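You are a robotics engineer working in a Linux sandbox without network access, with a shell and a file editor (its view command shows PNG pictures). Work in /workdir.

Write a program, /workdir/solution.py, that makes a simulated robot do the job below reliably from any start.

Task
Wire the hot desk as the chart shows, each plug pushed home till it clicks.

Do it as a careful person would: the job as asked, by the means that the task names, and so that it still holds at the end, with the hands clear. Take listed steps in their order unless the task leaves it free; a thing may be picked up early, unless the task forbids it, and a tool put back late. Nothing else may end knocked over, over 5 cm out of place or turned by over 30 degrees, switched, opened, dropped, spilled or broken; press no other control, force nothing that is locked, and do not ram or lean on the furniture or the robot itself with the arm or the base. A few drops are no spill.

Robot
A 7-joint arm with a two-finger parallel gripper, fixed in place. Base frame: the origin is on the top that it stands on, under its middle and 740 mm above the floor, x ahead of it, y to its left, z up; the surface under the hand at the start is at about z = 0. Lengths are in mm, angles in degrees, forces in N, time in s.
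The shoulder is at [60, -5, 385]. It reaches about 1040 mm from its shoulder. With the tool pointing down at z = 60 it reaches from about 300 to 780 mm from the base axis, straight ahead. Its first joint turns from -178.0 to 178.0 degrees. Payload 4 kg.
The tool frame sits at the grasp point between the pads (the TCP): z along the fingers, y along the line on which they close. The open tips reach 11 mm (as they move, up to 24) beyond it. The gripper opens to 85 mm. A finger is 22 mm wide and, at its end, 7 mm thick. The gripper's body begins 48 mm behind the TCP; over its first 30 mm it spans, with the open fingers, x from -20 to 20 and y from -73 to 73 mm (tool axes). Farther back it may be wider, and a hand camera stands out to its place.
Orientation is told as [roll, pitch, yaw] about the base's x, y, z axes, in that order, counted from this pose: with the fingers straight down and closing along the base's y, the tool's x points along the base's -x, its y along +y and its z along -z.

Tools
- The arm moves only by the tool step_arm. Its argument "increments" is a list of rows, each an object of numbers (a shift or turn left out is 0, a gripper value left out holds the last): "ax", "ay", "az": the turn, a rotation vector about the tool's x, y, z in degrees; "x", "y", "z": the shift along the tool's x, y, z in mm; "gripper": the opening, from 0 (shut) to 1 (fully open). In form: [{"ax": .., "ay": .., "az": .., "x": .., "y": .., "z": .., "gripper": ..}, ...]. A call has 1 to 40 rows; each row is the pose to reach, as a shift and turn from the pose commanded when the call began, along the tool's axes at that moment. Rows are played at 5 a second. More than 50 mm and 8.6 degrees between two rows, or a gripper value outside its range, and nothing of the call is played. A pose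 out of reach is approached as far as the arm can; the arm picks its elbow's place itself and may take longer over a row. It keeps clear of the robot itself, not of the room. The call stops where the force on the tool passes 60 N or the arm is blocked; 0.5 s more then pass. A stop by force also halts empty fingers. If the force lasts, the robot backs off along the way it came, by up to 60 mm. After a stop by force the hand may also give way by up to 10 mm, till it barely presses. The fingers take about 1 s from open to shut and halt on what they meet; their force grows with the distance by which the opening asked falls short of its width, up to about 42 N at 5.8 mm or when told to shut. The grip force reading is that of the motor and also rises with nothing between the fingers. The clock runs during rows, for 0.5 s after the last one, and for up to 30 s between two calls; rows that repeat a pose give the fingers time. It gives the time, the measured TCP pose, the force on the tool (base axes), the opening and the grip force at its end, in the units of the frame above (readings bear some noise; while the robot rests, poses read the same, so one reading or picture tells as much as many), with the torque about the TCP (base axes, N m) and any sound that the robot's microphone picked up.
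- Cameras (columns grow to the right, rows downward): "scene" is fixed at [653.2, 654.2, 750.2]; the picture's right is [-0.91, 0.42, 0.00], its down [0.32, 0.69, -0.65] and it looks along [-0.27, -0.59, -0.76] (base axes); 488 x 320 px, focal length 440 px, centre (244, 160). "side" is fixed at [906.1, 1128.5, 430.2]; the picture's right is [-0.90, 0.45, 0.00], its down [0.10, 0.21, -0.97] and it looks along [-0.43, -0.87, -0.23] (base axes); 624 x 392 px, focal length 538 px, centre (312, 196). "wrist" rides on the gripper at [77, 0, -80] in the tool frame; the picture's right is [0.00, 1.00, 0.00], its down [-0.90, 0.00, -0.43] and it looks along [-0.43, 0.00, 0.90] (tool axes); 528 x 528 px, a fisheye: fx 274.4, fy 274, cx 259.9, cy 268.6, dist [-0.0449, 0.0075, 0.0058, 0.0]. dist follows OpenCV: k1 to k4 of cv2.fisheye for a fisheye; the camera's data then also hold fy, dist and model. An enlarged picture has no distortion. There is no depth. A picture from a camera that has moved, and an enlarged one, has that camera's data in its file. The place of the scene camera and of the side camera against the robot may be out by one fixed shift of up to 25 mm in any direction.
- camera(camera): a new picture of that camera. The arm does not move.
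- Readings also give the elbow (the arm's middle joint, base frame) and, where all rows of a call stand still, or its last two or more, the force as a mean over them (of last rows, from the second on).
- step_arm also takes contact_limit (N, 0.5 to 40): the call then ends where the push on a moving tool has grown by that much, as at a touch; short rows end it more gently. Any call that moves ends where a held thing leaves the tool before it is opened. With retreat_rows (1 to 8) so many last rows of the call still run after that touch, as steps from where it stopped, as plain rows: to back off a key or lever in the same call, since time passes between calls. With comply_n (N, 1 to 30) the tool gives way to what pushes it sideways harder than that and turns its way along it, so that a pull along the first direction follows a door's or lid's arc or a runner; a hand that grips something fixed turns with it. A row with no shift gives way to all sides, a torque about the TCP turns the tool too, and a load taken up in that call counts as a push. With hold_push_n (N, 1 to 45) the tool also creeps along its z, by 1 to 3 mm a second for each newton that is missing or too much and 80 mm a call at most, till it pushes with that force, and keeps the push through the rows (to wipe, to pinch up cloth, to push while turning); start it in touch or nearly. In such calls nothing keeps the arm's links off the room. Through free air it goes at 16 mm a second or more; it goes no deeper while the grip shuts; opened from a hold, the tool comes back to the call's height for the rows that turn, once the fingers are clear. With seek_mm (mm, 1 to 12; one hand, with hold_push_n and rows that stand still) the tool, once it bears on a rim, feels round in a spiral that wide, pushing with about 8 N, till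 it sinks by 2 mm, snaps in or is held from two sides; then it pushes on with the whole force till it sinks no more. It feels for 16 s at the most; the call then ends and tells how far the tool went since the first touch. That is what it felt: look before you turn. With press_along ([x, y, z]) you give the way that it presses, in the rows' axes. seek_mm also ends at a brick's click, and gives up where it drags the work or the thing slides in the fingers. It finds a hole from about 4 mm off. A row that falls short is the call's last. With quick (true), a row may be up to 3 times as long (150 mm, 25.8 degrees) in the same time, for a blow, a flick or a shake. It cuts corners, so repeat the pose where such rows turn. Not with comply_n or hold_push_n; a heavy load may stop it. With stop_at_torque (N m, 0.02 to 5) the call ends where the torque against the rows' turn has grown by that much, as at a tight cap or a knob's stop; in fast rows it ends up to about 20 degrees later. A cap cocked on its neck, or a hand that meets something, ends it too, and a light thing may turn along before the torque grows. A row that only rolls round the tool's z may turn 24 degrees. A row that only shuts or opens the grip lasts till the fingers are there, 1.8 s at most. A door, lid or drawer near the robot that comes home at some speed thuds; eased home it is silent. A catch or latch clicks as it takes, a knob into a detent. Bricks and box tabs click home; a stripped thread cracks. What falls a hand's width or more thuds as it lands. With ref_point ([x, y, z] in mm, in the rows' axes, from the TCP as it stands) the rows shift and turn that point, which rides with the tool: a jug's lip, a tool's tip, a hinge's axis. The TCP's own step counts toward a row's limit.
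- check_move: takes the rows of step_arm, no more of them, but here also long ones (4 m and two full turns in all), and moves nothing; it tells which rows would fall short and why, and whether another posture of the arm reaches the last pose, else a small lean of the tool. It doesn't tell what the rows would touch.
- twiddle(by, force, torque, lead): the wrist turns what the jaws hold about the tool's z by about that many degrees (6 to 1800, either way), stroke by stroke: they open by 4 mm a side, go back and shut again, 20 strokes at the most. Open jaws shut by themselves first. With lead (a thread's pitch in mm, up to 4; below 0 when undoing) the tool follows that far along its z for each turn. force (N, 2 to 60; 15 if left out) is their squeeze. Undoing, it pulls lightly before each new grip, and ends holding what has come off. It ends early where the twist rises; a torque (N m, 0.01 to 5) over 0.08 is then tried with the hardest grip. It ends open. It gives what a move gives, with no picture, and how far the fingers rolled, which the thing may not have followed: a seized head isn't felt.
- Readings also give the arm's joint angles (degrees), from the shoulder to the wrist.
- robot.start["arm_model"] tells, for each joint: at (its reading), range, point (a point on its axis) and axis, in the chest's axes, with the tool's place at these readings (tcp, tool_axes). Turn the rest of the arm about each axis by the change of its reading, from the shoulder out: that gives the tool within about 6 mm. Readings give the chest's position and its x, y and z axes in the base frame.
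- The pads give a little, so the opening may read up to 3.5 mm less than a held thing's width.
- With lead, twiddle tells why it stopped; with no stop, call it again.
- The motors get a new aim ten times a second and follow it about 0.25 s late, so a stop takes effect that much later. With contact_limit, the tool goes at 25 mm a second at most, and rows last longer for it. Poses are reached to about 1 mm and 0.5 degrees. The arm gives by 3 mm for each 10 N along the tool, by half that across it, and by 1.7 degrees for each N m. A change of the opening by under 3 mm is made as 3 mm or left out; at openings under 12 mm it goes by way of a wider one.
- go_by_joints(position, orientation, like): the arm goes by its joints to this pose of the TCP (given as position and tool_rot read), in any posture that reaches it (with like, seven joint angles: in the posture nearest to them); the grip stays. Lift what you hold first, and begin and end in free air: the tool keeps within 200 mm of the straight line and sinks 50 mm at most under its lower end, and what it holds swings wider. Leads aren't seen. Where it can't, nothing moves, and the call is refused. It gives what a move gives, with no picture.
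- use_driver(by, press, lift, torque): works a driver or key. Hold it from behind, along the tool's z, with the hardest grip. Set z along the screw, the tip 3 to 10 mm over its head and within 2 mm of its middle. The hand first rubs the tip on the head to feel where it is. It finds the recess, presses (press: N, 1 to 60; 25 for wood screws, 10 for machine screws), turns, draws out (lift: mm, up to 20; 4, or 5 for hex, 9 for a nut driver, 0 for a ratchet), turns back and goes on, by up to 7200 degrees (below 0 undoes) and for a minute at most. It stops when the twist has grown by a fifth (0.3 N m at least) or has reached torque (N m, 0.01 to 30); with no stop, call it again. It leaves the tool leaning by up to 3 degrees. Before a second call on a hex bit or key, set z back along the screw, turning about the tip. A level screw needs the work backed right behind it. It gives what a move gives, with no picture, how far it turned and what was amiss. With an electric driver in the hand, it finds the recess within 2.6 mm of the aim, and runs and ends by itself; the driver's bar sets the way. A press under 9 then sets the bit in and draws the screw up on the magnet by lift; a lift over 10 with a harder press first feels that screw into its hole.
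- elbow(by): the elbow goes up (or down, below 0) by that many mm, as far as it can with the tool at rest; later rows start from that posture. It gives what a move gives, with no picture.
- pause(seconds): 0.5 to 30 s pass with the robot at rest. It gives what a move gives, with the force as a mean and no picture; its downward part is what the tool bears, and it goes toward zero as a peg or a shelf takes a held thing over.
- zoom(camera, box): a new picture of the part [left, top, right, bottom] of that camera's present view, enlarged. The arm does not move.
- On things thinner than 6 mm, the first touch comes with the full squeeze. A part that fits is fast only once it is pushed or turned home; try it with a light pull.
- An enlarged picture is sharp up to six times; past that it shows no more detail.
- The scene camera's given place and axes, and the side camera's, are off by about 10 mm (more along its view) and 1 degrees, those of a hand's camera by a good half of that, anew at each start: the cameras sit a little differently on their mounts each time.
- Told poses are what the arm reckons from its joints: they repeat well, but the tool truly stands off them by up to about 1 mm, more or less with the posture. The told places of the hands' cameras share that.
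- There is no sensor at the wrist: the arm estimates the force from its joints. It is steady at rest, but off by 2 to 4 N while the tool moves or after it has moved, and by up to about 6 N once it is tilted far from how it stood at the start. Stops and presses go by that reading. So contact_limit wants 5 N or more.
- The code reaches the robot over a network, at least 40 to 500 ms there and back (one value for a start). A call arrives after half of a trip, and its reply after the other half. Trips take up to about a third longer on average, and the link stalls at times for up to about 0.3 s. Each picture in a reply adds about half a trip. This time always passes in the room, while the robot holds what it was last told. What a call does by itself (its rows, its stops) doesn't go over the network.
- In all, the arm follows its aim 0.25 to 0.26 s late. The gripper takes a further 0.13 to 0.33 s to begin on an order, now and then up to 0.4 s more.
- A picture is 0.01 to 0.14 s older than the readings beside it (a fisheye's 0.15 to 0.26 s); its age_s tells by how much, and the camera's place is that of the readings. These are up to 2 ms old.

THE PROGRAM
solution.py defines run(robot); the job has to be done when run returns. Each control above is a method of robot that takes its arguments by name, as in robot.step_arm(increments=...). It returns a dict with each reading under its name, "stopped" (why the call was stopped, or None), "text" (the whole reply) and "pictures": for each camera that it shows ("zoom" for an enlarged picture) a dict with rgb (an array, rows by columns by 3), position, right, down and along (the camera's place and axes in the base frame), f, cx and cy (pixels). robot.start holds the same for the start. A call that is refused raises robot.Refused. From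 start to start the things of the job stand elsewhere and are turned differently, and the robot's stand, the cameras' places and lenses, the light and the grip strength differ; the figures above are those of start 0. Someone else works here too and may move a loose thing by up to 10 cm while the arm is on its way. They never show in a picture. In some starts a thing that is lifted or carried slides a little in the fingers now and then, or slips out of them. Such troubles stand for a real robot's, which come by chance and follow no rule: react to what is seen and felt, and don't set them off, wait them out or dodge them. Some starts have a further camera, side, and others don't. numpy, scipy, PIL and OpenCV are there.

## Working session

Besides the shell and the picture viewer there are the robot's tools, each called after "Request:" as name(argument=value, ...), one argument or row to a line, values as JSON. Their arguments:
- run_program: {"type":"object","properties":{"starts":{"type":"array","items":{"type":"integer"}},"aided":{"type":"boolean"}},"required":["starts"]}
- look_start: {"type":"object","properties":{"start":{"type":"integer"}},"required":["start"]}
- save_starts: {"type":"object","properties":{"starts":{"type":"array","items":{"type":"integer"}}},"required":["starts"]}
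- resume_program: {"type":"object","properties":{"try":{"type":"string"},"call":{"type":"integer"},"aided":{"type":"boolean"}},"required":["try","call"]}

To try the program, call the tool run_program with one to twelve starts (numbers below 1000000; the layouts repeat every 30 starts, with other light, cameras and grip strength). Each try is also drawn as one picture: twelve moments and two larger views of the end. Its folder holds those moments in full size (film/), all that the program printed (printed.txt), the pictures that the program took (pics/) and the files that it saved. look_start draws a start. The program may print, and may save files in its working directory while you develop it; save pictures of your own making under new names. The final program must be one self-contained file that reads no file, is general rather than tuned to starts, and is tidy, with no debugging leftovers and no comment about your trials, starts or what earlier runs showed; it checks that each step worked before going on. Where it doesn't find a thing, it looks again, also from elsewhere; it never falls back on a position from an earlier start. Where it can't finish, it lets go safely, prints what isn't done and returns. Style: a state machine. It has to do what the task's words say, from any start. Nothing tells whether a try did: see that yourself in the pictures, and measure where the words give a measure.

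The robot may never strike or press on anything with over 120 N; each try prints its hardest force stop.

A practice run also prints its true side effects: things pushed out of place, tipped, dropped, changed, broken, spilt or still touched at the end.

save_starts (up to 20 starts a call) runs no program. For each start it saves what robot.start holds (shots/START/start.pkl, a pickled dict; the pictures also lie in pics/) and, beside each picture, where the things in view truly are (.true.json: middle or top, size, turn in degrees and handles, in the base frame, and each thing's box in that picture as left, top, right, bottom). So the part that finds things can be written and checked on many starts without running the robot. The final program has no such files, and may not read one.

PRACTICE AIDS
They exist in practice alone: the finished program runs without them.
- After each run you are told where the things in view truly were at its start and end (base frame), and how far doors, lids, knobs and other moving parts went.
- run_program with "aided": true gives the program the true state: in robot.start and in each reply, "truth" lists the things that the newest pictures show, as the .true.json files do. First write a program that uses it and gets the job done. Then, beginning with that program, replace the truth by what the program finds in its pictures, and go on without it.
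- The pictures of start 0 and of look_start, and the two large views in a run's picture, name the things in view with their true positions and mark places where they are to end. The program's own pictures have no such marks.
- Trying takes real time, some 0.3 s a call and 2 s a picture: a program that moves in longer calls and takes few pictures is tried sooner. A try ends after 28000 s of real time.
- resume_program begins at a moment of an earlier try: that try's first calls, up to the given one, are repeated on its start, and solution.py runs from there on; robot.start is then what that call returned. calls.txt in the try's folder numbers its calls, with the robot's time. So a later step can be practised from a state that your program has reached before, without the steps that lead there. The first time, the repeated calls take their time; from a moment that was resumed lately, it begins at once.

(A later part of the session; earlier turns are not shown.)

```bash
cd /workdir && cat src/d_plugs.py src/e_plan.py
```

```text
# ------------------------------------------------------------------ finding the plugs
# A plug's frame sits in the middle of its body: x towards the tip, y across, z through it.

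# The mix of red, green and blue that rises most from the surroundings to each colour.
CONTRAST = {"blue": (-1.0, 0.0, 1.0), "yellow": (1.0, 0.0, -1.2),
            "white": (0.33, 0.34, 0.33), "black": (-0.33, -0.34, -0.33)}
HEADINGS = np.arange(0, 360, 7.5)
SPAN = np.arange(-55.0, 55.1, 0.5)
BODY, NOSE, BOOT = range(3)


def likeness_maps(rgb, per_mm, valid):
    """For each colour of lead, how much each pixel of a plan view of the desk is like it."""
    shade = np.log(cv2.GaussianBlur(rgb, (0, 0), 0.5 * per_mm) + 5)
    shade = shade - np.median(shade[valid], axis=0)
    tint = shade[..., 0] - shade[..., 2]
    plain = valid & (np.abs(tint) < 0.25)
    grey = shade.mean(axis=2)
    step = max(1, round(3 * per_mm))
    ground = ndimage.median_filter(np.where(plain, grey, 0)[::step, ::step], 15, mode="reflect")
    grey = grey - cv2.resize(ground, grey.shape[::-1], interpolation=cv2.INTER_LINEAR)

    def ramp(value, low, high):
        return (np.clip((value - low) / (high - low), 0, 1) * valid).astype(np.float32)

    colourless = 1 - ramp(np.abs(tint), 0.25, 0.5)
    return {"blue": ramp(-tint, 0.3, 0.8), "yellow": ramp(tint, 0.4, 1.0),
            "white": ramp(grey, 0.06, 0.24) * colourless,
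            "black": ramp(-grey, 0.4, 0.8) * colourless}


@lru_cache(maxsize=None)
def plug_filters(kind):
    """For each heading, two filters (1 mm pixels): for a plug's body and for what is round it."""
    x, y = np.meshgrid(np.arange(-32, 33), np.arange(-32, 33))
    c, s = np.cos(np.radians(HEADINGS))[:, None], np.sin(np.radians(HEADINGS))[:, None]
    along, across = c * x.ravel() + s * y.ravel(), np.abs(c * y.ravel() - s * x.ravel())
    end, side = kind.body[0] / 2, kind.body[1] / 2

    def zone(back, front, inner, outer):
        depth = np.min([along - back, front - along, across - inner, outer - across], axis=0)
        weights = np.clip(0.5 + depth, 0, 1)
        return (weights / weights.sum(axis=1, keepdims=True)).astype(np.float32).T

    boot, ahead = zone(-end - 15, -end - 1, -1, 2), zone(end + 3, end + 15, -1, side)
    flanks = zone(-end, end, side + 2, side + 5) + zone(-end - 14, -end - 3, 6, side + 3)
    return zone(-end + 1, end - 1, -1, side - 0.7), 0.3 * (boot - flanks - ahead)


def spot_plugs(likeness, kind):
    """Plug-shaped patches in a 1 mm likeness map: (score, column, row, heading), best first."""
    solid = (cv2.blur(likeness, (9, 9)) > 0.6) & (cv2.blur(likeness, (45, 45)) < 0.5)
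    spots = 2 * np.argwhere(solid[::2, ::2])[:4000]
    patches = sliding_window_view(np.pad(likeness, 32), (65, 65))[tuple(spots.T)]
    body, around = (patches.reshape(len(spots), 65 * 65) @ bank for bank in plug_filters(kind))
    scores = 0.7 * body + around
    found = []
    for i in np.argsort(-scores.max(axis=1)):
        (y, x), k = spots[i], scores[i].argmax()
        if scores[i, k] > 0.6 and all(np.hypot(x - X, y - Y) > 18 for _, X, Y, _ in found):
            found.append((scores[i, k], x, y, HEADINGS[k]))
    return found


def clutter_round(maps, colour, column, row, heading):
    """How much of the room that the fingers need round a plug is taken by other leads."""
    width = kind_of(colour).body[1]
    spots = lattice(pose((column, row, 0), turn([0, 0, heading])),
                    np.arange(-14.0, 15), np.arange(-width / 2 - 12, width / 2 + 13))
    others = np.max([likeness for name, likeness in maps.items() if name != colour], axis=0)
    return ndimage.map_coordinates(others, [spots[..., 1], spots[..., 0]], order=1).mean()


def free_widths(maps, kind):
    """The free width left and right of a plug: up to any cord, and up to any thick thing.

    The maps cover SPAN by SPAN, in the plug's frame.  Black close beside it is its shadow.
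    """
    step = SPAN[1] - SPAN[0]
    side = kind.body[1] / 2
    maps = {**maps, "black": maps["black"] * (np.abs(SPAN) > side + 5)[:, None]}

    def opened(mm):
        disc = cv2.getStructuringElement(cv2.MORPH_ELLIPSE, (int(mm / step) | 1,) * 2)
        return np.max([cv2.morphologyEx(m, cv2.MORPH_OPEN, disc) for m in maps.values()], axis=0) > 0.6

    def widths(taken, back, front):
        beside = taken[:, (SPAN > back) & (SPAN < front)].any(axis=1)
        return [(sign * SPAN[beside & (sign * SPAN > side + 2)] - side).min(initial=20.0)
                for sign in (1, -1)]

    return widths(opened(2.5), -11, 4), widths(opened(8), -18, 9)


@lru_cache(maxsize=None)
def plug_parts(kind):
    """The body, the nose and the boot, each as balls (middles, radius) whose hull it is."""
    (length, width, thickness), r = kind.body, kind.rounding
    end = length / 2

    def block(xs, y, z):
        return np.array(list(product(xs, (-y, y), (-z, z))))

    def ring(x, radius):
        return [(x, *radius * level(angle)[:2]) for angle in range(0, 360, 15)]

    body = block((r - end, end - r), width / 2 - r, thickness / 2 - r), r
    tip, y, z = end + kind.nose[0], kind.nose[1] / 2, kind.nose[2] / 2
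    if y == z:
        nose = np.array(ring(end, y) + ring(tip - kind.chamfer, y))
    else:
        inset = kind.chamfer / 2
        nose = np.vstack([block((end, tip - kind.chamfer), y, z), block((tip,), y - inset, z - inset)])
    boot = np.array(ring(-end, BOOT_RADII[0]) + ring(-end - BOOT_LENGTH, BOOT_RADII[1]))
    return body, (nose, 0.0), (boot, 0.0)


def outline(view, T, kind):
    """Short stretches of a plug's outline: their middles, normals, radii and parts."""
    parts = plug_parts(kind)
    scale = view.focal[0] / np.linalg.norm(T[:3, 3] - view.eye)
    pixels = [view.pixels(place_in(T, points)).astype(np.float32) for points, _ in parts]
    hulls = [cv2.convexHull(uv, returnPoints=False)[:, 0] for uv in pixels]
    end = kind.body[0] / 2
    from_front = place_in(inverse(T), view.eye)[0] > end
    covers = {BODY: (NOSE, BOOT) if from_front else (BOOT,), NOSE: (BODY,), BOOT: (BODY,)}
    stretches = []

    def add(part, point, normal):
        radius = parts[part][1]
        spot = tuple(map(float, view.pixels(place_in(T, point)) + radius * scale * normal))
        if all(cv2.pointPolygonTest(pixels[k][hulls[k]], spot, True) < -(parts[k][1] + 0.9) * scale
               for k in covers[part]):
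            stretches.append((*point, *normal, radius, part))

    for part, ((points, _), uv, hull) in enumerate(zip(parts, pixels, hulls)):
        sides = uv[np.roll(hull, -1)] - uv[hull]
        normals = unit(sides)[:, ::-1] * [1, -1]
        for k, (a, b) in enumerate(zip(points[hull], points[np.roll(hull, -1)])):
            count = int(np.linalg.norm(sides[k]) / scale / 2.6)
            for t in (np.arange(count) + 0.5) / max(count, 1):
                if part == NOSE and from_front and a[0] == b[0] == end:
                    stretches.append((*a + t * (b - a), *-normals[k], 0.0, BODY))
                elif part != BOOT or a[0] != b[0]:
                    add(part, a + t * (b - a), normals[k])
            if part == BODY and normals[k] @ normals[k - 1] < 0.85:
                for t in (0.1, 0.5, 0.9):
                    add(part, a, unit(t * normals[k] + (1 - t) * normals[k - 1]))
    stretches = np.array(stretches)
    return stretches[:, :3], stretches[:, 3:5], stretches[:, 5], stretches[:, 6].astype(int)


def outline_pixels(view, T, points, normals, radii):
    """Where stretches of the outline show, and the picture's scale there in pixels per mm."""
    points = place_in(T, points)
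    scale = view.focal[0] / ((points - view.eye) @ view.pose[:3, 2])
    return view.pixels(points) + (radii * scale)[:, None] * normals, scale


def find_edges(view, contrast, middles, normals, scale, parts, reach):
    """The likeliest edge across each stretch: how far out it lies (mm), and how strong it is.

    With no contrast given, the plug may be lighter or darker than what is behind it.
    """
    step = 0.1
    out = np.arange(-reach - 0.8, reach + 0.85, step)
    aside = np.linspace(-0.8, 0.8, 7)
    tangents = normals[:, ::-1] * [1, -1]
    offsets = (out[None, :, None, None] * normals[:, None, None]
               + aside[None, None, :, None] * tangents[:, None, None])
    uv = (middles[:, None, None] + scale[:, None, None, None] * offsets - 0.5).astype(np.float32)
    uv = uv.reshape(len(middles), -1, 2)
    rgb = cv2.remap(view.rgb.astype(np.float32), uv[..., 0], uv[..., 1], cv2.INTER_LINEAR,
                    borderMode=cv2.BORDER_REPLICATE)
    rgb = rgb.reshape(len(middles), len(out), len(aside), 3).mean(axis=2)
    slope = -ndimage.gaussian_filter1d(rgb, 2.0, axis=1, order=1) / step
    either = np.abs(slope.mean(axis=2))
    slope = either if contrast is None else np.where(parts[:, None] == NOSE, either, slope @ contrast)
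    peak = (slope >= np.roll(slope, 1, axis=1)) & (slope > np.roll(slope, -1, axis=1))
    merit = slope * (peak & (np.abs(out) <= reach)) * np.exp(-0.7 * (out / reach) ** 2)
    index = np.clip(merit.argmax(axis=1), 1, len(out) - 2)
    a, b, c = (slope[np.arange(len(index)), index + k] for k in (-1, 0, 1))
    fine = np.clip(0.5 * (a - c) / np.minimum(a - 2 * b + c, -1e-6), -1, 1)
    strength = np.where(merit.max(axis=1) > 0, b, 0) / (rgb.mean(axis=(1, 2)) + 10)
    return out[index] + step * fine, np.clip((strength - 0.06) / 0.2, 0, 1)


def resting(T, kind):
    """A plug's pose, let down until it touches the desk."""
    lowest = min(place_in(T, points)[:, 2].min() - radius for points, radius in plug_parts(kind))
    return shifted(T, -lowest * UP)


def fit_plug(views, colour, guess, spread, reach=3.0, mouth=None, on_desk=False):
    """Fit a plug's outline to the edges in pictures: its pose, and the share that fits.

    The spread tells how far the guess may be out, along and about the plug's axes.  The
    pictures may be out by a percent in scale, and all but the last by a small shift.
    A plug in a socket turns about the socket's mouth, and what lies under that is hidden.
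    """
    kind = kind_of(colour)
    floor = -np.inf if mouth is None else mouth[2]
    pivot = pose((0 if mouth is None else place_in(inverse(guess), mouth)[0], 0, 0))
    prior = np.diag(1 / np.square([*spread, 1.0, *[0.3] * (2 * len(views) - 2)]))
    x = np.zeros(len(prior))
    contrast = None if guess[2, 3] > 20 and colour in ("white", "black") else CONTRAST[colour]

    def moved(x):
        T = guess @ pivot @ pose(x[:3], turn(x[3:6])) @ inverse(pivot)
        return resting(T, kind) if on_desk else T

    def shown(x, T, k, stretches):
        points, normals, radii = stretches
        middles, scale = outline_pixels(views[k], T, points * (1 + x[6] / 100), normals, radii)
        return middles + scale[:, None] * np.r_[x, 0, 0][7 + 2 * k:9 + 2 * k], scale

    def misses(x):
        T, result = moved(x), []
        for k, (stretches, found, _) in enumerate(edges):
            middles, scale = shown(x, T, k, stretches)
            result.append(((found - middles) * stretches[1]).sum(axis=1) / scale)
        return np.concatenate(result)

    for width in (reach, reach, reach / 2, 1.0, 0.7, 0.5):
        T, edges = moved(x), []
        for k, view in enumerate(views):
            stretches = outline(view, T, kind)
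            above = place_in(T, stretches[0])[:, 2] > floor
            points, normals, radii, parts = (values[above] for values in stretches)
            middles, scale = shown(x, T, k, (points, normals, radii))
            out, weight = find_edges(view, contrast, middles, normals, scale, parts, width)
            weight = weight * view.shows(place_in(T, points), 8) * np.where(parts == BOOT, 0.5, 1)
            edges.append(((points, normals, radii), middles + (out * scale)[:, None] * normals, weight))
        weights, blur = np.concatenate([edge[-1] for edge in edges]), width / 5
        for _ in range(4):
            miss = misses(x)
            slopes = np.array([(misses(x + d) - miss) / 0.05 for d in 0.05 * np.eye(len(x))]).T
            trust = weights / (1 + (miss / blur) ** 2) / blur ** 2
            x = x - np.linalg.solve(slopes.T * trust @ slopes + prior,
                                    slopes.T * trust @ miss + prior @ x)
    return moved(x), float(np.mean((np.abs(misses(x)) < 0.3) & (weights > 0.15)))


def best_fit(fits, tolerance):
    """The first of the fits that is about as good as the best."""
    best = max(share for _, share in fits)
    return next(fit for fit in fits if fit[1] >= best - tolerance)


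def fit_lying(views, colour, guess):
    """Fit a plug on or near the desk; it may be rolled, and its cord may tilt it or lift it."""
    kind, spread = kind_of(colour), (3, 3, 4, 15, 10, 5)
    guesses = [resting(guess @ pose((along, 0, 0), turn([roll, 0, 0])), kind)
               for roll in (0, 30, -30, 60, -60, 90) for along in (0, -7)]
    guesses += [shifted(guess @ pose(axes=turn([0, 25, 0])), up * UP) for up in (6, 14)]
    T, share = best_fit([fit_plug(views, colour, T, spread, 4.0) for T in guesses], 0.03)
    over_desk = T[2, 3] - resting(T, kind)[2, 3]
    rests = fit_plug(views, colour, T, spread, 3.0, on_desk=True)
    return rests if over_desk < 2 else best_fit([rests, (T, share)], 0.03)


def fit_standing(views, colour, guess, mouth, leans):
    """Fit a plug in a socket; it may have risen, and may lean by about one of these angles."""
    upright = frame(mouth, -UP, guess[:3, 2])
    height = np.linalg.norm(guess[:3, 3] - mouth)
    tilts = {(0, *tilt) for lean in leans for tilt in ((lean, 0), (0, lean))}
    guesses = [upright @ pose(axes=turn(tilt)) @ pose((-height - up, 0, 0))
               for tilt in sorted(tilts, key=np.linalg.norm) for up in (0, 3, 6)]
    spread = (3, 0.6, 0.4, 30 if PORTS[CHART[colour][0]].kind == "barrel" else 4, 3, 3)
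    return best_fit([fit_plug(views, colour, T, spread, 2.5, mouth) for T in guesses], 0.06)


def held_rolls(kind, hold, opening):
    """How a held plug may have rolled to keep the fingers so far apart: (angle, its spread)."""
    width, thickness = kind.body[1:]
    corner = bearing((width, thickness))
    slack = np.degrees(np.arccos(min(1, opening / np.hypot(width, thickness))))
    states = [(angle, 0.5) for angle, size in ((0, width), (90, thickness))
              if abs(opening - size) < 0.9]
    states += [(angle, 6) for angle in (corner - slack, corner + slack) if 5 < angle < 85]
    rolls = {(wrap(bearing(hold[1, 1:3]) - sign * angle - half).round(3), spread)
             for angle, spread in states for sign in (1, -1) for half in (0, 180)}
    rolls = sorted(rolls, key=lambda roll: abs(roll[0]))
    return [roll for roll in rolls if abs(roll[0]) < abs(rolls[0][0]) + 40]


def fit_held(view, colour, hold, opening):
    """How far a held plug has slid along and rolled about its axis, and the share that fits."""
    expected = view.hand @ hold
    fits = []
    for roll, spread in held_rolls(kind_of(colour), hold, opening) or [(0, 0.5)]:
        for slid in sorted(range(-18, 19, 3), key=abs):
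            guess = expected @ pose((slid, 0, 0), turn([roll, 0, 0]))
            T, share = fit_plug([view], colour, guess, (3, 0.6, 0.6, spread, 4, 3), 2.0)
            change = inverse(expected) @ T
            fits.append(((change[0, 3], bearing(change[1:3, 1])), share))
    (slid, roll), share = best_fit(fits, 0.12)
    return slid, roll, share


# ------------------------------------------------------------------ planning a pick and a carry

CORD_REACH = 330.0    # how far a plug may go from the socket that holds its other end
CARRY_HEIGHT = 125.0
RELEASE = 14.0        # how much wider the fingers go to let go
HOVER = 1.5           # the gap between a plug's tip and the socket before the push

# Where a plug is to go: the poses that will do, the socket (None for a place on the desk),
# and whether the plug is to stay there.
Goal = namedtuple("Goal", "poses socket final")
# A way to take a plug: the tool's pose, and the finger gap to come with.
Grasp = namedtuple("Grasp", "tool opening")
# One pick and carry: the postures lead from above the cords to just before the grasp.
# With no goal, the lead is to be hoisted and laid out anew.
Plan = namedtuple("Plan", "grasp postures goal")


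def rolled(T, angle):
    return T @ pose(axes=turn([angle, 0, 0]))


def grip_pose(angle, below):
    """The tool's pose in a plug's frame.

    The fingers slant forward by the angle from the -z axis, and their lower corner lies so far
    below the plug's axis.  The nose stays free, and the camera looks down on it.
    """
    c, s, _ = level(angle)
    axes = np.column_stack([(c, 0, s), (0, -1, 0), (s, 0, -c)])
    corner = np.array([10 - 2 * FINGER_HALF * c, 0, -below])
    return pose(corner - axes @ (-FINGER_HALF, 0, FINGER_TIP), axes)


def upright_face(T):
    """A plug's pose, rolled so that its uppermost face is z; and whether that is a narrow one."""
    quarter = max(range(4), key=lambda k: rolled(T, 90 * k)[2, 2])
    return rolled(T, 90 * quarter), quarter % 2 == 1


def lying_grasps(T, kind, space, any_way):
    """Ways to take a lying plug, best first; those for any way only serve to move it.

    The space is the free width on its left and right: up to any cord, and up to any thick thing.
    """
    face, narrow = upright_face(T)
    width, height = kind.body[:0:-1] if narrow else kind.body[1:]
    roll = np.degrees(np.arctan2(face[2, 1], face[2, 2]))
    askew = roll - (np.clip(roll, -10, 10) if abs(roll) > 5 else 0)
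    face = rolled(face, -askew)
    width = (width, height, 0) @ level(abs(askew))
    below = min(face[2, 3], height / 2 + 3) - 1.5
    deep = min(space[0]) > 10.5
    left, right = np.clip(np.array(space[0 if deep else 1]) - 8.5, 2.5, 7.0)
    ways = [(angle, 0, 0, 0) for angle in (55, 60, 48, 42, 35, 28)]
    if any_way:
        ways = sorted(product((5, 25, 42, 55), (0, 14, -14, 28, -28), (0, 12, -12, 24, -24), (0, 180)),
                      key=lambda way: way[0] / 60 + abs(way[1]) / 14 + abs(way[2]) / 10)
    for angle, swing, lean, flip in ways:
        opening = width + left + right + 26 * level(abs(swing))[1] + height * level(abs(lean))[1]
        aside = pose((0, (left - right) / 2, 0), turn([0, 0, swing + flip]) @ turn([lean, 0, 0]))
        tool = face @ aside @ grip_pose(angle, below)
        tips = place_in(tool, hand_balls(opening)[:, :3])[:, 2].min()
        least = 1.5 if deep or lean else 4.5
        yield Grasp(shifted(tool, max(0.0, least - tips) * UP), opening)


def standing_grasps(T, kind):
    """Ways to take a plug that stands in a socket."""
    for angle, quarter in product((60, 75, 90, 50), range(4)):
        c, s, _ = level(angle)
        grip = pose((-1, 0, 0)) @ grip_pose(angle, FINGER_HALF * s + 6 * c)
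        yield Grasp(rolled(T, 90 * quarter) @ grip, kind.body[1 + quarter % 2] + 16)


def held_pose(plug, tool):
    """The pose that a plug takes in the tool's frame once the fingers have squared it."""
    T = inverse(tool) @ plug
    axes = T[:3, :3]
    across = max((sign * axes[:, k] for sign in (-1, 1) for k in (1, 2)), key=lambda v: v[1])
    axis = np.cross(across, (0, 1, 0))
    return pose(T[:3, 3] * (1, 0, 1), Rotation.from_rotvec(
        axis / max(np.linalg.norm(axis), 1e-9) * np.arccos(min(across[1], 1))).as_matrix() @ axes)


def carry_ways(start, end, closing, detours):
    """Runs of plug poses from start to end, each with a penalty.

    The plug swings round the vertical on its way to a detour, and tips over before or after.
    The closing axis of the fingers is given in the plug's frame.
    """
    short = wrap(bearing(end[:3, :3] @ closing) - bearing(start[:3, :3] @ closing))
    for swing, penalty in ((short, 0), (short - np.copysign(360, short), 6)):
        tipping = turn_vector((turn([0, 0, swing]) @ start[:3, :3]).T @ end[:3, :3])
        tips = (0.3, 0.6, 0.0) if abs(swing) < 150 else (0.0, 0.3)
        for out, tip, height in product(detours, tips, (end[2, 3], end[2, 3] + 70)):
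            def key(place, z, swung, tipped):
                return np.array([*place[:2], z, swung, tipped])

            a, b = start[:3, 3], end[:3, 3]
            keys = [key(a, a[2], 0, 0), key(a, max(a[2], height - 30), 0, 0.8 * tip),
                    key(b + out, height, 1, tip), key(b, b[2], 1, 1)]
            units = np.array([35, 35, 35, 12 / max(abs(swing), 1), 12 / max(np.linalg.norm(tipping), 1)])
            steps = np.vstack([np.linspace(p, q, 2 + int(np.abs((q - p) / units).max()))[1:]
                               for p, q in zip(keys, keys[1:])])
            yield penalty, [pose(k[:3], turn([0, 0, k[3] * swing]) @ start[:3, :3] @ turn(k[4] * tipping))
                            for k in steps]


def plan_carry(room, lead_in, hold, opening, end, anchor, joints=None):
    """The postures for taking a held plug from the last tool pose of lead_in to above its end.

    There the fingers need room for this opening.
    Returns (cost, postures of lead_in, postures of the carry), or None.
    """
    to_tool = inverse(hold)
    to_socket = end[2, 0] < -0.95
    detours = [-out * room.row[:3, 1] for out in ((130, 60, 210) if to_socket else (0, 60))]
    start = lead_in[-1] @ hold
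    above = pose((*end[:2, 3], CARRY_HEIGHT if to_socket else end[2, 3] + 50), end[:3, :3])
    descent = [T @ to_tool for T in between(above, end, 30, 10)]
    seated = shifted(descent[-1], -15 * UP)
    if to_socket and (room.hand_clearance(seated, opening, False) < -6 or body_height(seated) < 14):
        return None
    if (room.hand_clearance(descent, opening, False).min() < 1
            or joint_path(descent, room)[1] is None or joint_path(lead_in, room, joints)[1] is None):
        return None
    best = None
    for penalty, plugs in carry_ways(start, above, hold[1, :3], detours):
        if best and best[0] < 0.6 * len(plugs) + penalty:
            break
        if anchor is not None:
            taut = np.linalg.norm([T[:3, 3] - anchor for T in [start] + plugs], axis=1)
            if taut.max() > max(CORD_REACH, taut[0] + 10):
                continue
        tools = [T @ to_tool for T in plugs]
        free = room.hand_clearance(tools, 16.0)
        if np.any(free < np.minimum(6 + 5 * np.arange(len(tools)), 18)):
            continue
        cost, path = joint_path(lead_in + tools + descent, room, joints)
        if path is not None and (best is None or cost + penalty < best[0]):
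            best = (cost + penalty, path[:len(lead_in)], path[len(lead_in):-len(descent)])
    return best
```

```bash
cd /workdir && cat src/f_desk.py src/dev_log.py
```

```text
# ------------------------------------------------------------------ what is known about the desk

# The part of the desk where leads are looked for, in the row's frame.
DESK_ALONG, DESK_ACROSS = np.arange(-150.0, 780), np.arange(-470.0, -26)
LANES = (-110, -150, -190, -240)   # where leads may be laid down


class Plug:
    """A plug that lies on the desk or is in a socket."""

    def __init__(self, colour, T, socket=None, clutter=0.0):
        self.colour, self.kind, self.pose = colour, kind_of(colour), T
        self.socket, self.clutter = socket, clutter
        self.space = ((20.0, 20.0), (20.0, 20.0))

    def approach(self, tool):
        """Where the fingers stand just before they take the plug."""
        return backed(tool, 45, 0) if self.socket else backed(tool, 20, 25)

    def lifted(self, tool):
        return backed(tool, 0, 45) if self.socket else backed(tool, 8, 32)


class Desk:
    """Where the sockets and the plugs are, and the plans that follow from that."""

    def __init__(self, room, row):
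        self.room, self.row, self.front = room, row, -row[:3, 1]
        self.sockets = {name: place_in(row, (port.along, 0, port.height))
                        for name, port in PORTS.items()}
        self.home = {}           # the plugs that have clicked in, by socket
        self.standing = {}       # the plugs that stand in sockets without being home, by socket
        self.loose = []          # the plugs last seen lying on the desk
        self.maps = None         # the last survey's likeness maps
        self.tries = []          # the places where the hand has gone for a plug
        self.good_places = {}    # whether a plug laid at a place could be taken to its socket

    def in_row(self, T):
        return inverse(self.row) @ T

    def tries_at(self, T):
        return sum(np.linalg.norm(T[:3, 3] - place) < 20 for place in self.tries)

    def clutter_at(self, colour, x, y, heading):
        return clutter_round(self.maps, colour, x - DESK_ALONG[0], y - DESK_ACROSS[0], heading)

    def sort_out(self, spots):
        """Keep the likeliest of the (score, plug) spots as the loose plugs; the lowest score."""
        self.loose, scores = [], []
        for score, plug in sorted(spots, key=lambda spot: -spot[0]):
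            same = [other.pose for other in self.loose if other.colour == plug.colour]
            if (score > 0.5 and len(same) < self.missing(plug.colour)
                    and all(gap(T, plug.pose)[0] > 20 for T in same)):
                self.loose.append(plug)
                scores.append(score)
        return min(scores, default=1) * (len(scores) == sum(map(self.missing, CHART)))

    # ---- the sockets

    def seat(self, socket, depth, roll=0):
        """The pose of a plug whose tip is so deep in a socket."""
        kind = KINDS[PORTS[socket].kind]
        height = kind.body[0] / 2 + kind.nose[0] - depth
        return rolled(frame(self.sockets[socket] + height * UP, -UP, self.front), roll)

    def rise(self, T, socket):
        """How far a plug at this pose is from being fully in."""
        return T[2, 3] - self.sockets[socket][2] - KINDS[PORTS[socket].kind].body[0] / 2

    def fill(self, socket, colour, T):
        seated = shifted(T, -self.rise(T, socket) * UP)
        self.standing.pop(socket, None)
        self.home[socket] = Plug(colour, seated, socket)
        self.room.add(socket, seated, (-14, 13), (-8, 8), (-7, 7))

    def empty(self, socket):
        self.home.pop(socket, None)
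        self.standing.pop(socket, None)
        self.room.remove(socket)

    def open_sockets(self, colour):
        return [socket for socket in CHART[colour] if socket not in self.home]

    def missing(self, colour):
        """How many of a lead's plugs are in no socket."""
        standing = sum(plug.colour == colour for plug in self.standing.values())
        return len(self.open_sockets(colour)) - standing

    def anchor(self, colour):
        """Where the lead is held fast, if one of its plugs is home."""
        filled = [socket for socket in CHART[colour] if socket in self.home]
        return self.sockets[filled[0]] + 40 * UP if filled else None

    def within_reach(self, socket):
        """Whether a plug taken from the desk can go into this socket without a change of grip."""
        return postures(self.seat(socket, 0) @ grip_pose(55, 5), self.room)[1].min() < 0.9

    def awkward_sockets(self, colour):
        """The lead's open sockets that need a change of grip; they are filled first."""
        return [socket for socket in self.open_sockets(colour) if not self.within_reach(socket)]

    def parking_sockets(self, colour):
        """The free sockets in which a plug of this lead could stand while the grip is changed."""
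        kind = PORTS[CHART[colour][0]].kind
        return [s for s, port in PORTS.items() if port.kind == kind and self.within_reach(s)
                and s not in self.home and s not in self.standing]

    def reserved(self, socket, colour):
        """Whether another lead still needs this socket for a change of grip."""
        return any(self.awkward_sockets(other) and self.parking_sockets(other) == [socket]
                   for other in CHART if other != colour)

    # ---- where a plug may go

    def socket_goal(self, socket, final=True):
        rolls = range(0, 360, 30) if PORTS[socket].kind == "barrel" else (0, 180)
        return Goal([self.seat(socket, -HOVER, roll) for roll in rolls], socket, final)

    def goals(self, plug):
        """Where to take a plug, best first: its socket, or one where the grip can be changed."""
        ends, awkward = self.open_sockets(plug.colour), self.awkward_sockets(plug.colour)
        if plug.socket in ends and not awkward:
            ends = [plug.socket]
        elif plug.socket:
            ends = [plug.socket] if plug.socket in awkward else awkward[:1] or ends
        elif awkward:
            free = sorted(self.parking_sockets(plug.colour),
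                          key=lambda s: abs(PORTS[s].along - PORTS[awkward[0]].along))
            return [self.socket_goal(socket, final=False) for socket in free]
        else:
            ends.sort(key=lambda s: -PORTS[s].along * self.in_row(plug.pose)[0, 0])
        return [self.socket_goal(s) for s in ends if not self.reserved(s, plug.colour)
                and (s == plug.socket or s not in self.standing)]

    def place(self, x, y, heading):
        return Goal([self.row @ pose((x, y, 6), turn([0, 0, heading]))], None, False)

    def places(self, plug, headings):
        """Free places on the desk for a plug, with one of these headings; the nearest first.

        If the lead is held fast, its plug stays put only when it points away from that socket.
        """
        now = bearing(self.in_row(plug.pose)[:3, 0])
        anchor = self.anchor(plug.colour)
        spots = [(*spot, 0) for spot in product(range(40, 600, 40), LANES, headings)]
        if anchor is not None:
            foot = place_in(inverse(self.row), anchor)
            spots = [(*(foot + radius * level(way))[:2], way + bend, abs(bend) / 12)
                     for radius in (230, 260, 290) for way in range(-155, -20, 13)
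                     for bend in (0, 25, -25)]
        places = []
        for x, y, heading, strain in spots:
            goal = self.place(x, y, heading)
            distance = gap(goal.poses[0], plug.pose)[0]
            if distance > 35 and -50 < x < 700:
                places.append((distance / 100 + abs(wrap(heading - now)) / 60 + strain
                               + 20 * self.clutter_at(plug.colour, x, y, heading), goal))
        return [goal for _, goal in sorted(places, key=lambda place: place[0])]

    def better_places(self, plug):
        """A few places on the desk from which the plug could be taken to its socket."""
        headings, roll = [], 90 * upright_face(plug.pose)[1]
        for goal in self.places(plug, (0, -30, -60, 180, 210, 240)):
            laid = Plug(plug.colour, resting(rolled(goal.poses[0], roll), plug.kind))
            heading = round(bearing(laid.pose[:3, 0]))
            key = (plug.colour, *self.home, *self.standing, *laid.pose[:2, 3].round(), heading, roll)
            if headings.count(heading) < 2:
                if key not in self.good_places:
                    self.good_places[key] = bool(self.make_plan(laid, self.goals(laid)))
                if self.good_places[key]:
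                    headings.append(heading)
                    yield goal

    def lane_ends(self, colour):
        """Places for a plug that leave room for the whole lead behind it; the freest first."""
        def clutter(end):
            (x, heading), y = end
            return sum(self.clutter_at(colour, x - back * level(heading)[0], y, heading)
                       for back in (0, 340, 370)) + abs(y - LANES[1]) / 4000

        ends = product(((500, 0), (110, 180), (440, 0), (170, 180)), LANES)
        return [self.place(x, y, heading) for (x, heading), y in sorted(ends, key=clutter)]

    def ends(self, goal, kind, hold):
        """The poses of a goal that suit a grip, best first."""
        to_tool = inverse(hold)
        if goal.socket:
            return sorted(goal.poses, key=lambda T: (T @ to_tool)[:3, 0] @ -self.front)[:5]
        upright = max((rolled(goal.poses[0], roll) for roll in range(0, 360, 10)),
                      key=lambda T: place_in(T @ to_tool, (20, 0, -100))[2])
        ends = []
        for dip in (0, 25, 50):
            axes = turn(dip * np.cross(UP, upright[:3, 0])) @ upright[:3, :3]
            T = resting(pose(upright[:3, 3], axes), kind)
            fingers = place_in(T @ to_tool, hand_balls(kind.body[1] + RELEASE)[:, :3])[:, 2].min()
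            ends.append(shifted(T, (3 - min(fingers - 1, 0)) * UP))
        return ends

    # ---- how to take it there

    def grasps(self, plug, any_way):
        """The best few ways to take a plug, each with the tool's poses down from above the cords."""
        def way_in(grasp):
            before = plug.approach(grasp.tool)
            if self.room.hand_clearance([before, grasp.tool], grasp.opening, False).min() > 1.5:
                for entry in ways_out(before, CORD_HEIGHT):
                    poses = chain([entry, before])
                    if (self.room.hand_clearance(poses, grasp.opening).min() > 1.5
                            and joint_path(poses + [grasp.tool], self.room)[1] is not None):
                        return poses
            return None

        grasps = (standing_grasps(plug.pose, plug.kind) if plug.socket
                  else lying_grasps(plug.pose, plug.kind, plug.space, any_way))
        return list(islice(((grasp, way) for grasp in grasps if (way := way_in(grasp))), 14))

    def carry_plan(self, plug, hold, goal, lead_in, joints=None):
        """A way for a held plug to a goal: (its end pose, cost, lead-in, postures), or None."""
        opening = np.abs(hold[1, :3]) @ plug.kind.body + RELEASE
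        for end in self.ends(goal, plug.kind, hold):
            way = plan_carry(self.room, lead_in, hold, opening, end, self.anchor(plug.colour), joints)
            if way:
                return (end, *way)
        return None

    def make_plan(self, plug, goals, any_way=False):
        """Choose a grasp and a goal for a plug: a Plan, or None."""
        grasps = self.grasps(plug, any_way)
        for goal in goals if grasps else ():
            options = []
            for grasp, way_in in grasps:
                lead_in = way_in + chain([grasp.tool, plug.lifted(grasp.tool)])
                way = self.carry_plan(plug, held_pose(plug.pose, grasp.tool), goal, lead_in)
                if way:
                    options.append((way[1], Plan(grasp, way[2][:len(way_in)], goal)))
                if len(options) > (3 if plug.socket else 0):
                    break
            if options:
                return min(options, key=lambda option: option[0])[1]
        return None

    def direct_plan(self, plug):
        return self.make_plan(plug, self.goals(plug))

    def detour_plan(self, plug):
        return self.make_plan(plug, self.better_places(plug), any_way=True)

    def aside_plan(self, plug):
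        return self.make_plan(plug, self.places(plug, (0, 180))[:20])

    def hoist_plan(self, plug):
        for grasp, way_in in self.grasps(plug, any_way=True):
            lead_in = way_in + chain([grasp.tool, plug.lifted(grasp.tool)])
            path = joint_path(lead_in, self.room)[1]
            if path is not None:
                return Plan(grasp, path[:len(way_in)], None)
        return None

    def handles(self, colour):
        """The plugs by which a lead could be hoisted."""
        for plugs in (self.home.values(), [*self.standing.values(), *self.loose]):
            plugs = [plug for plug in plugs if plug.colour == colour]
            if plugs:
                return sorted(plugs, key=lambda plug: self.tries_at(plug.pose))
        return []

    def blockers(self, colour):
        """The plugs that fill every socket in which this lead could have its grip changed."""
        if (not self.awkward_sockets(colour) or self.parking_sockets(colour)
                or any(plug.kind == kind_of(colour) for plug in self.standing.values())):
            return []
        return [plug for socket, plug in self.home.items()
                if plug.kind == kind_of(colour) and self.within_reach(socket)]

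    def difficulty(self, plug):
        """Leads that need a change of grip go first, and a lead that is half in is finished."""
        ends, awkward = self.open_sockets(plug.colour), self.awkward_sockets(plug.colour)
        here = self.in_row(plug.pose)
        score = 6 * plug.clutter + 0.7 * self.tries_at(plug.pose) + 3 * len(ends) - here[1, 3] / 500
        if plug.socket:
            return score - 12
        if awkward:
            towards = PORTS[awkward[0]].along - np.mean([PORTS[s].along for s in ends])
            score -= 3.0 if here[0, 0] * towards < 0 else 4.0
        return score

    def drag_way(self, plug):
        """How to drag a lying plug: (postures to above it, tool's pose on it, shift), or None.

        It is drawn away from the devices, or rolled off its narrow side, or drawn to the middle.
        """
        here = plug.pose[:3, 3] * (1, 1, 0)
        if self.in_row(plug.pose)[1, 3] > -90:
            pull = 50 * self.front
        elif upright_face(plug.pose)[1]:
            pull = 25 * level(bearing(plug.pose[:3, 0]) + 90 * (-1) ** len(self.tries))
        else:
            pull = 50 * unit(place_in(self.row, (300, -150, 0)) - here)
        leans = [turn(lean * self.row[:3, 0]) @ -UP for lean in (0, 12, 25)]
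        leans += [unit(k * unit(here) - UP) for k in (0.5, 0.9)]
        for out, down, heading in product((0, 4, 8), leans, (0, 180, 30, -30, 90, -90)):
            across = np.cross(down, level(bearing(self.front) + heading))
            tool = frame(here + out * self.front + 11 * UP, np.cross(across, down), down)
            tool = backed(tool, FINGER_TIP, 0)
            poses = chain([shifted(tool, 130 * UP), shifted(tool, 20 * UP)])
            stroke = chain([tool, shifted(tool, pull)])
            if not plug.socket and self.room.hand_clearance(poses + stroke, 0.0).min() > 2:
                path = joint_path(poses + stroke, self.room)[1]
                if path is not None:
                    return path[:len(poses)], tool, pull
        return None




import pickle, time
np.set_printoptions(precision=2, suppress=True, linewidth=200)
_n = [0]
def dump(tag, views, colour, *poses):
    _n[0] += 1
    pickle.dump((tag, [v.__dict__ for v in views], colour, poses), open(f'd{_n[0]:03d}_{tag}.pkl', 'wb'))
_out = open('log.txt', 'w')
_calls = [0]
def log(*a):
    print(f'[{time.process_time():.0f} c{_calls[0]}]', *a, file=_out, flush=True)
_print = print
def print(*a, **k):
    if 'file' in k: return _print(*a, **k)
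    _print(*a, **k); _print(f'!! c{_calls[0]}', *a, file=_out, flush=True)
_truth = [[]]
class Spy:
    def __init__(s, robot): s._r = robot; s.start = robot.start; s.Refused = robot.Refused
    def __getattr__(s, name):
        def call(**k):
            _calls[0] += 1
            r = getattr(s._r, name)(**k)
            if name == 'zoom': _truth[0] = r.get('truth') or []
            if r.get('heard') and 'snap' not in str(r['heard']): log('   heard', r['heard'], name)
            if r.get('stopped') and (name != 'step_arm' or not ('contact_limit' in k or 'seek_mm' in k) or '60' in str(r['stopped'])): log('   stopped', name, str(r['stopped'])[:110], r.get('force'))
            return r
        return call
def true_hold(T, colour):
    k = kind_of(colour); c = place_in(T, ((k.nose[0] - 10) / 2, 0, 0))
    ts = [t for t in _truth[0] if t['name'] == colour + ' plug']
    if not ts: return ''
    t = min(ts, key=lambda t: np.linalg.norm(c - t['centre']))
    return f"TRUE {((np.array(t['centre']) - c) @ T[:3, :3]).round(1)} tilt {t['tilt']} exp {np.degrees(np.arccos(-T[2, 0])):.0f}"
import traceback
def trace(e):
    if not isinstance(e, Setback): log(''.join(traceback.format_exception(e))[-900:])
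def plain(p): return dict(p.__dict__, kind=None)
def snapshot(job, state):
    log('>', state.__name__)
    if state.__name__ in ('survey', 'verify') and job.desk:
        d = job.desk
        arm = {k: v for k, v in job.arm.__dict__.items() if k not in ('robot', 'room', 'wide')}
        pickle.dump((state.__name__, job.row, job.picks, job.heeded, d.tries, [plain(p) for p in d.home.values()], [plain(p) for p in d.standing.values()], arm, job.arm.wide.__dict__), open(f's{_calls[0]}.pkl', 'wb'))
RESUME = None
def tweak(job): pass
def run(robot):
    if not RESUME:
        return Job(Spy(robot)).run()
    name, row, picks, heeded, tries, home, standing, a, wide = pickle.load(open(RESUME, 'rb'))
    _calls[0] = int(RESUME.split('/s')[-1][:-4])
    spy = Spy(robot)
    w = View.__new__(View); w.__dict__.update(wide)
    class Stub: start = {'pictures': {'wrist': dict(rgb=w.rgb, right=[1, 0, 0], down=[0, 1, 0], along=[0, 0, 1], position=[0, 0, 0], f=1, cx=0, cy=0)}, 'position': [0, 0, 0], 'tool_rot': [0, 0, 0], 'joint angles': [0] * 7, 'gripper_width': 0, 'force': [0, 0, 0], 'stopped': None}
    job = Job(Stub); job.arm.__dict__.update(a); job.arm.wide = w; job.arm.robot = spy
    job.row, job.picks, job.heeded = row, picks, heeded
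    job.room.furnish(row); job.desk = Desk(job.room, row); job.desk.tries = tries
    for p in home: job.desk.fill(p['socket'], p['colour'], p['pose'])
    for p in standing: job.desk.standing[p['socket']] = Plug(p['colour'], p['pose'], p['socket'])
    job.find_devices = getattr(job, name)
    tweak(job)
    job.run()
```

```bash
cd /workdir && sed -n 1,300p src/g_job.py
```

```text
# ------------------------------------------------------------------ the state machine

MOST_SETBACKS = 30
MOST_PICKS = 70
PATIENCE = 6       # how many picks a lead gets for one click before it is laid out anew
HANGING = 440.0    # from this height a lead hangs clear of the desk


class Job:
    """Each state is a method that does one step, checks it and returns the next state."""

    def __init__(self, robot):
        self.arm = Arm(robot)
        self.room = self.arm.room
        self.row = self.desk = None
        self.setbacks = 0
        self.picks = dict.fromkeys(CHART, 0)   # for each lead, since its last click
        self.pressed = set()     # the sockets whose plugs were given a second push
        self.heeded = 0          # how many of the sounds heard have been dealt with
        self.taken = 0           # how many had been heard when the plug in hand was taken
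        self.plug = None         # the plug being worked on
        self.planners = ()       # the kinds of plan that may be made for it
        self.plan = None
        self.views = []          # the close pictures of it
        self.hold = None         # its pose in the tool's frame while it is held
        self.end = None          # where it is being carried

    def run(self):
        state = self.find_devices
        while state and self.setbacks < MOST_SETBACKS + 5:
            snapshot(self, state)  # DEV
            try:
                state = state()
            except (Setback, self.arm.robot.Refused, ValueError) as trouble:
                print(f"{state.__name__}: {trouble}")
                trace(trouble)  # DEV
                self.setbacks += 1
                state = self.recover
        if state:
            self.arm.fingers(30)
        missing = [f"{colour} lead at {socket}" for colour, ends in CHART.items()
                   for socket in ends if self.desk is None or socket not in self.desk.home]
        print("Not done: " + ", ".join(missing) if missing else "All plugs are home.")

    # ---- finding the sockets

    def find_devices(self):
        """Look down on the desk from several places until the row of sockets shows."""
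        arm, views = self.arm, []
        arm.move(shifted(arm.pose, max(0, 400 - arm.pose[2, 3]) * UP), mm=40, opening=30)
        for direction, top in ((22, 22), (40, 130), (0, 270), (-25, 0), (65, 65)):
            target = 540 * level(direction)
            if arm.try_aim(target, [UP, UP - 0.2 * level(direction)], 520, 20,
                           top + np.arange(-30, 31, 15)):
                views += [arm.zoom(target + side * arm.pose[:3, 1], 270) for side in (-170, 170)]
                score, self.row = find_row(views)
                log('row', score, self.row[:3, 3], bearing(self.row[:3, 0]), arm.joints)  # DEV
                if score > 0.6:
                    self.room.furnish(self.row)
                    return self.measure_sockets
        raise Setback("the sockets are not in sight")

    def measure_sockets(self):
        """Sight the sockets from many sides, which also calibrates the camera's mount."""
        arm, sightings, misses = self.arm, [], [np.inf]
        looks = [(150, (0, -0.25, 1), 90), (380, (0, -0.6, 1), 90), (380, (-0.3, -0.1, 1), 0),
                 (150, (0.2, -0.2, 1), 180), (280, (0, -0.3, 1), 270), (80, (0, -0.6, 1), 45),
                 (420, (0.2, -0.3, 1), 180), (300, (0, -0.9, 1), 270)]
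        for look, (along, outward, top) in enumerate(looks):
            row = self.row
            headings = bearing(row[:3, 0]) + top + np.arange(-30, 31, 15)
            if not arm.try_aim(place_in(row, (along, 0, 35)), [row[:3, :3] @ outward], 320, 14,
                               headings):
                continue
            for middle, radius in ((82, 110), (325, 105), (490, 60)):
                if abs(middle - along) < 220:
                    view = arm.zoom(place_in(row, (middle, 0, 35)), radius)
                    sightings += sight_sockets(view, row, look, 21)
            if len(sightings) > 3:
                arm.drift, arm.mount_error, self.row, misses = adjust(sightings, row)
        log('drift', arm.drift, 'looks', len({s[1] for s in sightings}), 'miss', round(np.median(misses), 2), round(max(misses), 2), 'row', self.row[:3, 3], round(bearing(self.row[:3, 0]), 2))  # DEV
        if len({sighting[1] for sighting in sightings}) < 3 or np.median(misses) > 0.6:
            raise Setback("the sockets do not show well enough")
        self.room.furnish(self.row)
        self.desk = Desk(self.room, self.row)
        return self.survey

    # ---- choosing a plug

    def plan_view(self, view, plane, xs, ys):
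        """Likeness maps of a lattice of points, without what hand and devices hide."""
        points = lattice(plane, xs, ys)
        valid = clear_of_hand(view, points) & ~self.room.hidden(view.eye, plane, xs, ys)
        if valid.mean() < 0.02:
            return dict.fromkeys(CHART, np.zeros(valid.shape, np.float32))
        return likeness_maps(view.colours(points), 1 / (xs[1] - xs[0]), valid)

    def spot_on_desk(self, view):
        """The plugs that seem to lie on the desk in a picture, each with a score."""
        desk, plane, xs, ys = self.desk, self.row @ pose((0, 0, 9)), DESK_ALONG, DESK_ACROSS
        maps, spots = self.plan_view(view, plane, xs, ys), []
        for colour in CHART:
            desk.maps[colour] = np.maximum(desk.maps[colour], maps[colour])
            for score, x, y, heading in spot_plugs(maps[colour], kind_of(colour)):
                T = plane @ pose((xs[x], ys[y], 0), turn([0, 0, heading]))
                plug = Plug(colour, T, clutter=clutter_round(maps, colour, x, y, heading))
                spots.append((score - 0.08 * desk.tries_at(T), plug))
        return spots

    def survey(self):
        """Find the plugs that lie on the desk, from more places if some do not show."""
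        arm, desk, row = self.arm, self.desk, self.row
        if len(desk.home) == 2 * len(CHART) or arm.heard("pop", self.heeded):
            return self.verify
        desk.maps, desk.loose = dict.fromkeys(CHART, 0), []
        lengthwise = bearing(desk.front) + np.array([0, 20, -20, 180, 160, 200])
        outwards = [UP + k * row[:3, 0] for k in (0, -0.2, 0.2, -0.4)]
        spots, looks = [], 0
        for above, targets, radius in ((290, (70, 290, 510), 200), (520, (520,), 260),
                                       (80, (80,), 260), (300, (300,), 260)):
            if not arm.try_aim(place_in(row, (above, -180, 0)), outwards, 480, 22,
                               lengthwise if len(targets) > 1 else range(0, 360, 20)):
                continue
            looks += 1
            for along in targets:
                spots += self.spot_on_desk(arm.zoom(place_in(row, (along, -180, 0)), radius))
            if desk.sort_out(spots) > 0.78:
                break
        for plug in desk.loose: log('  spot', plug.colour, desk.in_row(plug.pose)[:2, 3].round(), round(bearing(desk.in_row(plug.pose)[:3, 0])), round(float(plug.clutter), 2))  # DEV
        if not looks:
            raise Setback("the desk cannot be looked at")
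        for colour in CHART:
            if desk.missing(colour) == 1 and all(plug.colour != colour for plug in desk.loose):
                log('  astray', colour)  # DEV
                self.picks[colour] += PATIENCE if looks > 1 else 2
        return self.choose

    def begin(self, plug, *planners):
        """Take up a plug if the first of the planners finds a way."""
        self.plug, self.planners, self.plan = plug, planners, planners[0](plug)
        if not self.plan: log('  no plan', planners[0].__name__, plug.colour, self.desk.in_row(plug.pose)[:2, 3].round(), round(bearing(self.desk.in_row(plug.pose)[:3, 0])))  # DEV
        return self.plan is not None

    def begin_hoist(self, colour):
        return any(self.begin(plug, self.desk.hoist_plan) for plug in self.desk.handles(colour))

    def choose(self):
        """Pick the plug to deal with next, and the way to deal with it."""
        desk = self.desk
        if len(desk.tries) >= MOST_PICKS:
            return self.finish
        for colour in filter(desk.open_sockets, CHART):
            if any(self.begin(plug, desk.aside_plan) for plug in desk.blockers(colour)):
                return self.inspect
            if self.picks[colour] >= PATIENCE and self.begin_hoist(colour):
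                return self.inspect
        options = [(desk.difficulty(plug) + 0.9 * detour, detour, plug)
                   for plug in [*desk.standing.values(), *desk.loose] if desk.goals(plug)
                   for detour in (False, True)]
        for _, detour, plug in sorted(options, key=lambda option: option[0]):
            self.plug = plug
            if desk.tries_at(plug.pose) % 3 == 2 and desk.drag_way(plug):
                return self.drag
            if not detour:
                if self.begin(plug, desk.direct_plan, desk.detour_plan):
                    return self.inspect
            elif self.begin(plug, desk.detour_plan):
                self.planners = (desk.direct_plan, desk.detour_plan)
                return self.inspect
            elif desk.drag_way(plug):
                return self.drag
            elif self.begin_hoist(plug.colour):
                return self.inspect
        raise Setback("no plug can be taken to its socket")

    def count_try(self):
        self.desk.tries.append(self.plug.pose[:3, 3])
        self.picks[self.plug.colour] += 1

    def drag(self):
        """Press the shut fingers on a plug that they cannot get round, and draw it into the open."""
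        arm = self.arm
        way, tool, pull = self.desk.drag_way(self.plug)
        self.count_try()
        arm.fingers(0)
        arm.travel(way[:1])
        arm.follow(way)
        arm.settle(shifted(tool, 20 * UP))
        arm.move(shifted(tool, -4 * UP), contact_limit=5)
        log('  drag touch', self.plug.colour, tip_height(arm.pose), arm.force)  # DEV
        arm.play(between(arm.pose, shifted(arm.pose, pull), 4, 1), hold_push_n=6,
                 press_along=(-arm.pose[2, :3]).tolist())
        log('  dragged', tip_height(arm.pose), arm.force, arm.stopped)  # DEV
        arm.move(shifted(arm.pose, 40 * UP), contact_limit=15)
        arm.fingers(30)
        return self.survey

    # ---- taking a plug

    def inspect_standing(self):
        arm, desk, plug = self.arm, self.desk, self.plug
        mouth = desk.sockets[plug.socket]
        slants = np.roll((0, -0.5, 0.5, -1), 1 - desk.tries_at(plug.pose))
        arm.aim(plug.pose[:3, 3], [desk.front + UP + k * self.row[:3, 0] for k in slants], 230, 10,
                near=self.plan.postures[0])
        self.views = [arm.zoom(plug.pose[:3, 3], 40)]
        found, share = fit_standing(self.views, plug.colour, plug.pose, mouth, (0, 9, -9, 18, -18))
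        if share > 0.5:
            plug.pose = found
        elif self.shows_empty(self.views[0], plug.socket) or desk.tries_at(plug.pose) > 3:
            desk.empty(plug.socket)
        return share

    def inspect_lying(self):
        arm, plug, near = self.arm, self.plug, self.plan.postures[0]
        ahead = plug.pose[:3, 0]
        arm.aim(plug.pose[:3, 3], [UP - k * ahead for k in (0.15, 0.4, -0.2, 0.7)], 250, 10,
                near=near)
        view = arm.zoom(plug.pose[:3, 3], 55)
        plane, span = pose((*plug.pose[:2, 3], 9)), np.arange(-75.0, 76)
        spots = spot_plugs(self.plan_view(view, plane, span, span)[plug.colour], plug.kind)
        if not spots:
            raise Setback(f"the {plug.colour} plug is no longer there")
        _, x, y, heading = min(spots, key=lambda spot: np.hypot(span[spot[1]], span[spot[2]]))
        plug.pose = plane @ pose((span[x], span[y], -2), turn([0, 0, heading]))
        ahead, side = plug.pose[:3, :2].T
        side = side if side @ self.desk.front > 0 else -side
        arm.aim(plug.pose[:3, 3], [UP + j * side - k * ahead for k in (0.15, 0.6)
                                   for j in (0.55, -0.55)], 250, 10, near=near)
        self.views = [view, arm.zoom(plug.pose[:3, 3], 40)]
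        plug.pose, share = fit_lying(self.views, plug.colour, plug.pose)
        plane = frame((*plug.pose[:2, 3], 5), plug.pose[:3, 0] * (1, 1, 0), UP)
        plug.space = free_widths(self.plan_view(view, plane, SPAN, SPAN), plug.kind)
        return share

    def inspect(self):
        """Measure the plug from near by, and see how much room the fingers have."""
        plug = self.plug
        self.count_try()
        share = self.inspect_standing() if plug.socket else self.inspect_lying()
        log('  inspect', plug.colour, plug.socket or '', round(share, 2), self.desk.in_row(plug.pose)[:3, 3], round(bearing(self.desk.in_row(plug.pose)[:3, 0])), np.degrees(np.arcsin(plug.pose[2, :2])), np.round(plug.space, 1).tolist())  # DEV
        dump('inspect', self.views, plug.colour, plug.pose)  # DEV
        if share <= 0.5:
            raise Setback(f"the {plug.colour} plug does not show clearly")
        self.plan = next(filter(None, (planner(plug) for planner in self.planners)), None)
        if self.plan is None:
            if self.desk.drag_way(plug):
                return self.drag
            raise Setback(f"the {plug.colour} plug cannot be taken as it lies")
        log('  plan', self.plan.goal[1:] if self.plan.goal else 'HOIST', self.row[:3, :3].T @ self.plan.grasp.tool[:3, 2])  # DEV
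        return self.take

    def take(self):
        """Bring the fingers round the plug, shut them and lift it."""
        arm, plug, grasp = self.arm, self.plug, self.plan.grasp
        arm.fingers(grasp.opening)
        arm.travel(self.plan.postures[:1])
        arm.follow(self.plan.postures)
        arm.settle(plug.approach(grasp.tool))
        arm.rest()
        view = arm.zoom(plug.pose[:3, 3], 35)
        if plug.socket:
            found, share = fit_plug(self.views + [view], plug.colour, plug.pose,
                                    (2, 1, 1, 3, 5, 5), mouth=self.desk.sockets[plug.socket])
        else:
            narrow = upright_face(plug.pose)[1]
            spread = (3, 0.1, 3, 0.3, 3, 0.1) if narrow else (3, 3, 0.1, 0.3, 0.1, 3)
            found, share = fit_plug([view], plug.colour, plug.pose, spread)
        log('  last look', round(share, 2), (inverse(plug.pose) @ found)[:3, 3], turn_vector((inverse(plug.pose) @ found)[:3, :3]))  # DEV
        dump('last', [view], plug.colour, found)  # DEV
        if share < 0.45:
            raise Setback(f"the {plug.colour} plug has moved")
        tool = shifted(grasp.tool, found[:3, 3] - plug.pose[:3, 3])
        plug.pose = found
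        if not arm.move(tool, contact_limit=10):
            raise Setback(f"the fingers met something beside the {plug.colour} plug")
        if not plug.socket and 8 < abs(np.degrees(np.arcsin(plug.pose[2, 1]))) < 82: arm.rest(); dump('before', [arm.zoom(plug.pose[:3, 3], 36)], plug.colour, plug.pose)  # DEV
        arm.fingers(0)
        if not plug.socket and 8 < abs(np.degrees(np.arcsin(plug.pose[2, 1]))) < 82: arm.rest(); dump('after', [arm.zoom(plug.pose[:3, 3], 36)], plug.colour, plug.pose); log('  shut', _n[0], arm.opening)  # DEV
        if not plug.kind.body[2] - 1.5 < arm.opening < np.hypot(*plug.kind.body[1:]) + 1:
            log('  opening', arm.opening)  # DEV
            raise Setback(f"the fingers did not close on the {plug.colour} plug alone")
        hold, self.taken = held_pose(plug.pose, arm.pose), len(arm.sounds)
        if (plug.socket and self.plan.goal and self.plan.goal.socket == plug.socket
                and self.desk.rise(plug.pose, plug.socket) < plug.kind.nose[0] - 4):
            self.hold, self.end = hold, plug.pose
            self.pressed.add(plug.socket)
            return self.push_home
        if not arm.move(plug.lifted(arm.pose), contact_limit=25):
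            if arm.opening > plug.kind.body[2] - 3 and "left the tool" not in str(arm.stopped):
                arm.move(tool, contact_limit=10)
            raise Setback(f"the {plug.colour} plug does not come up")
        self.hold = hold
        self.desk.empty(plug.socket)
        if self.plan.goal is None:
            return self.hoist
        self.check_hold()
        return self.carry

    def holding(self):
```

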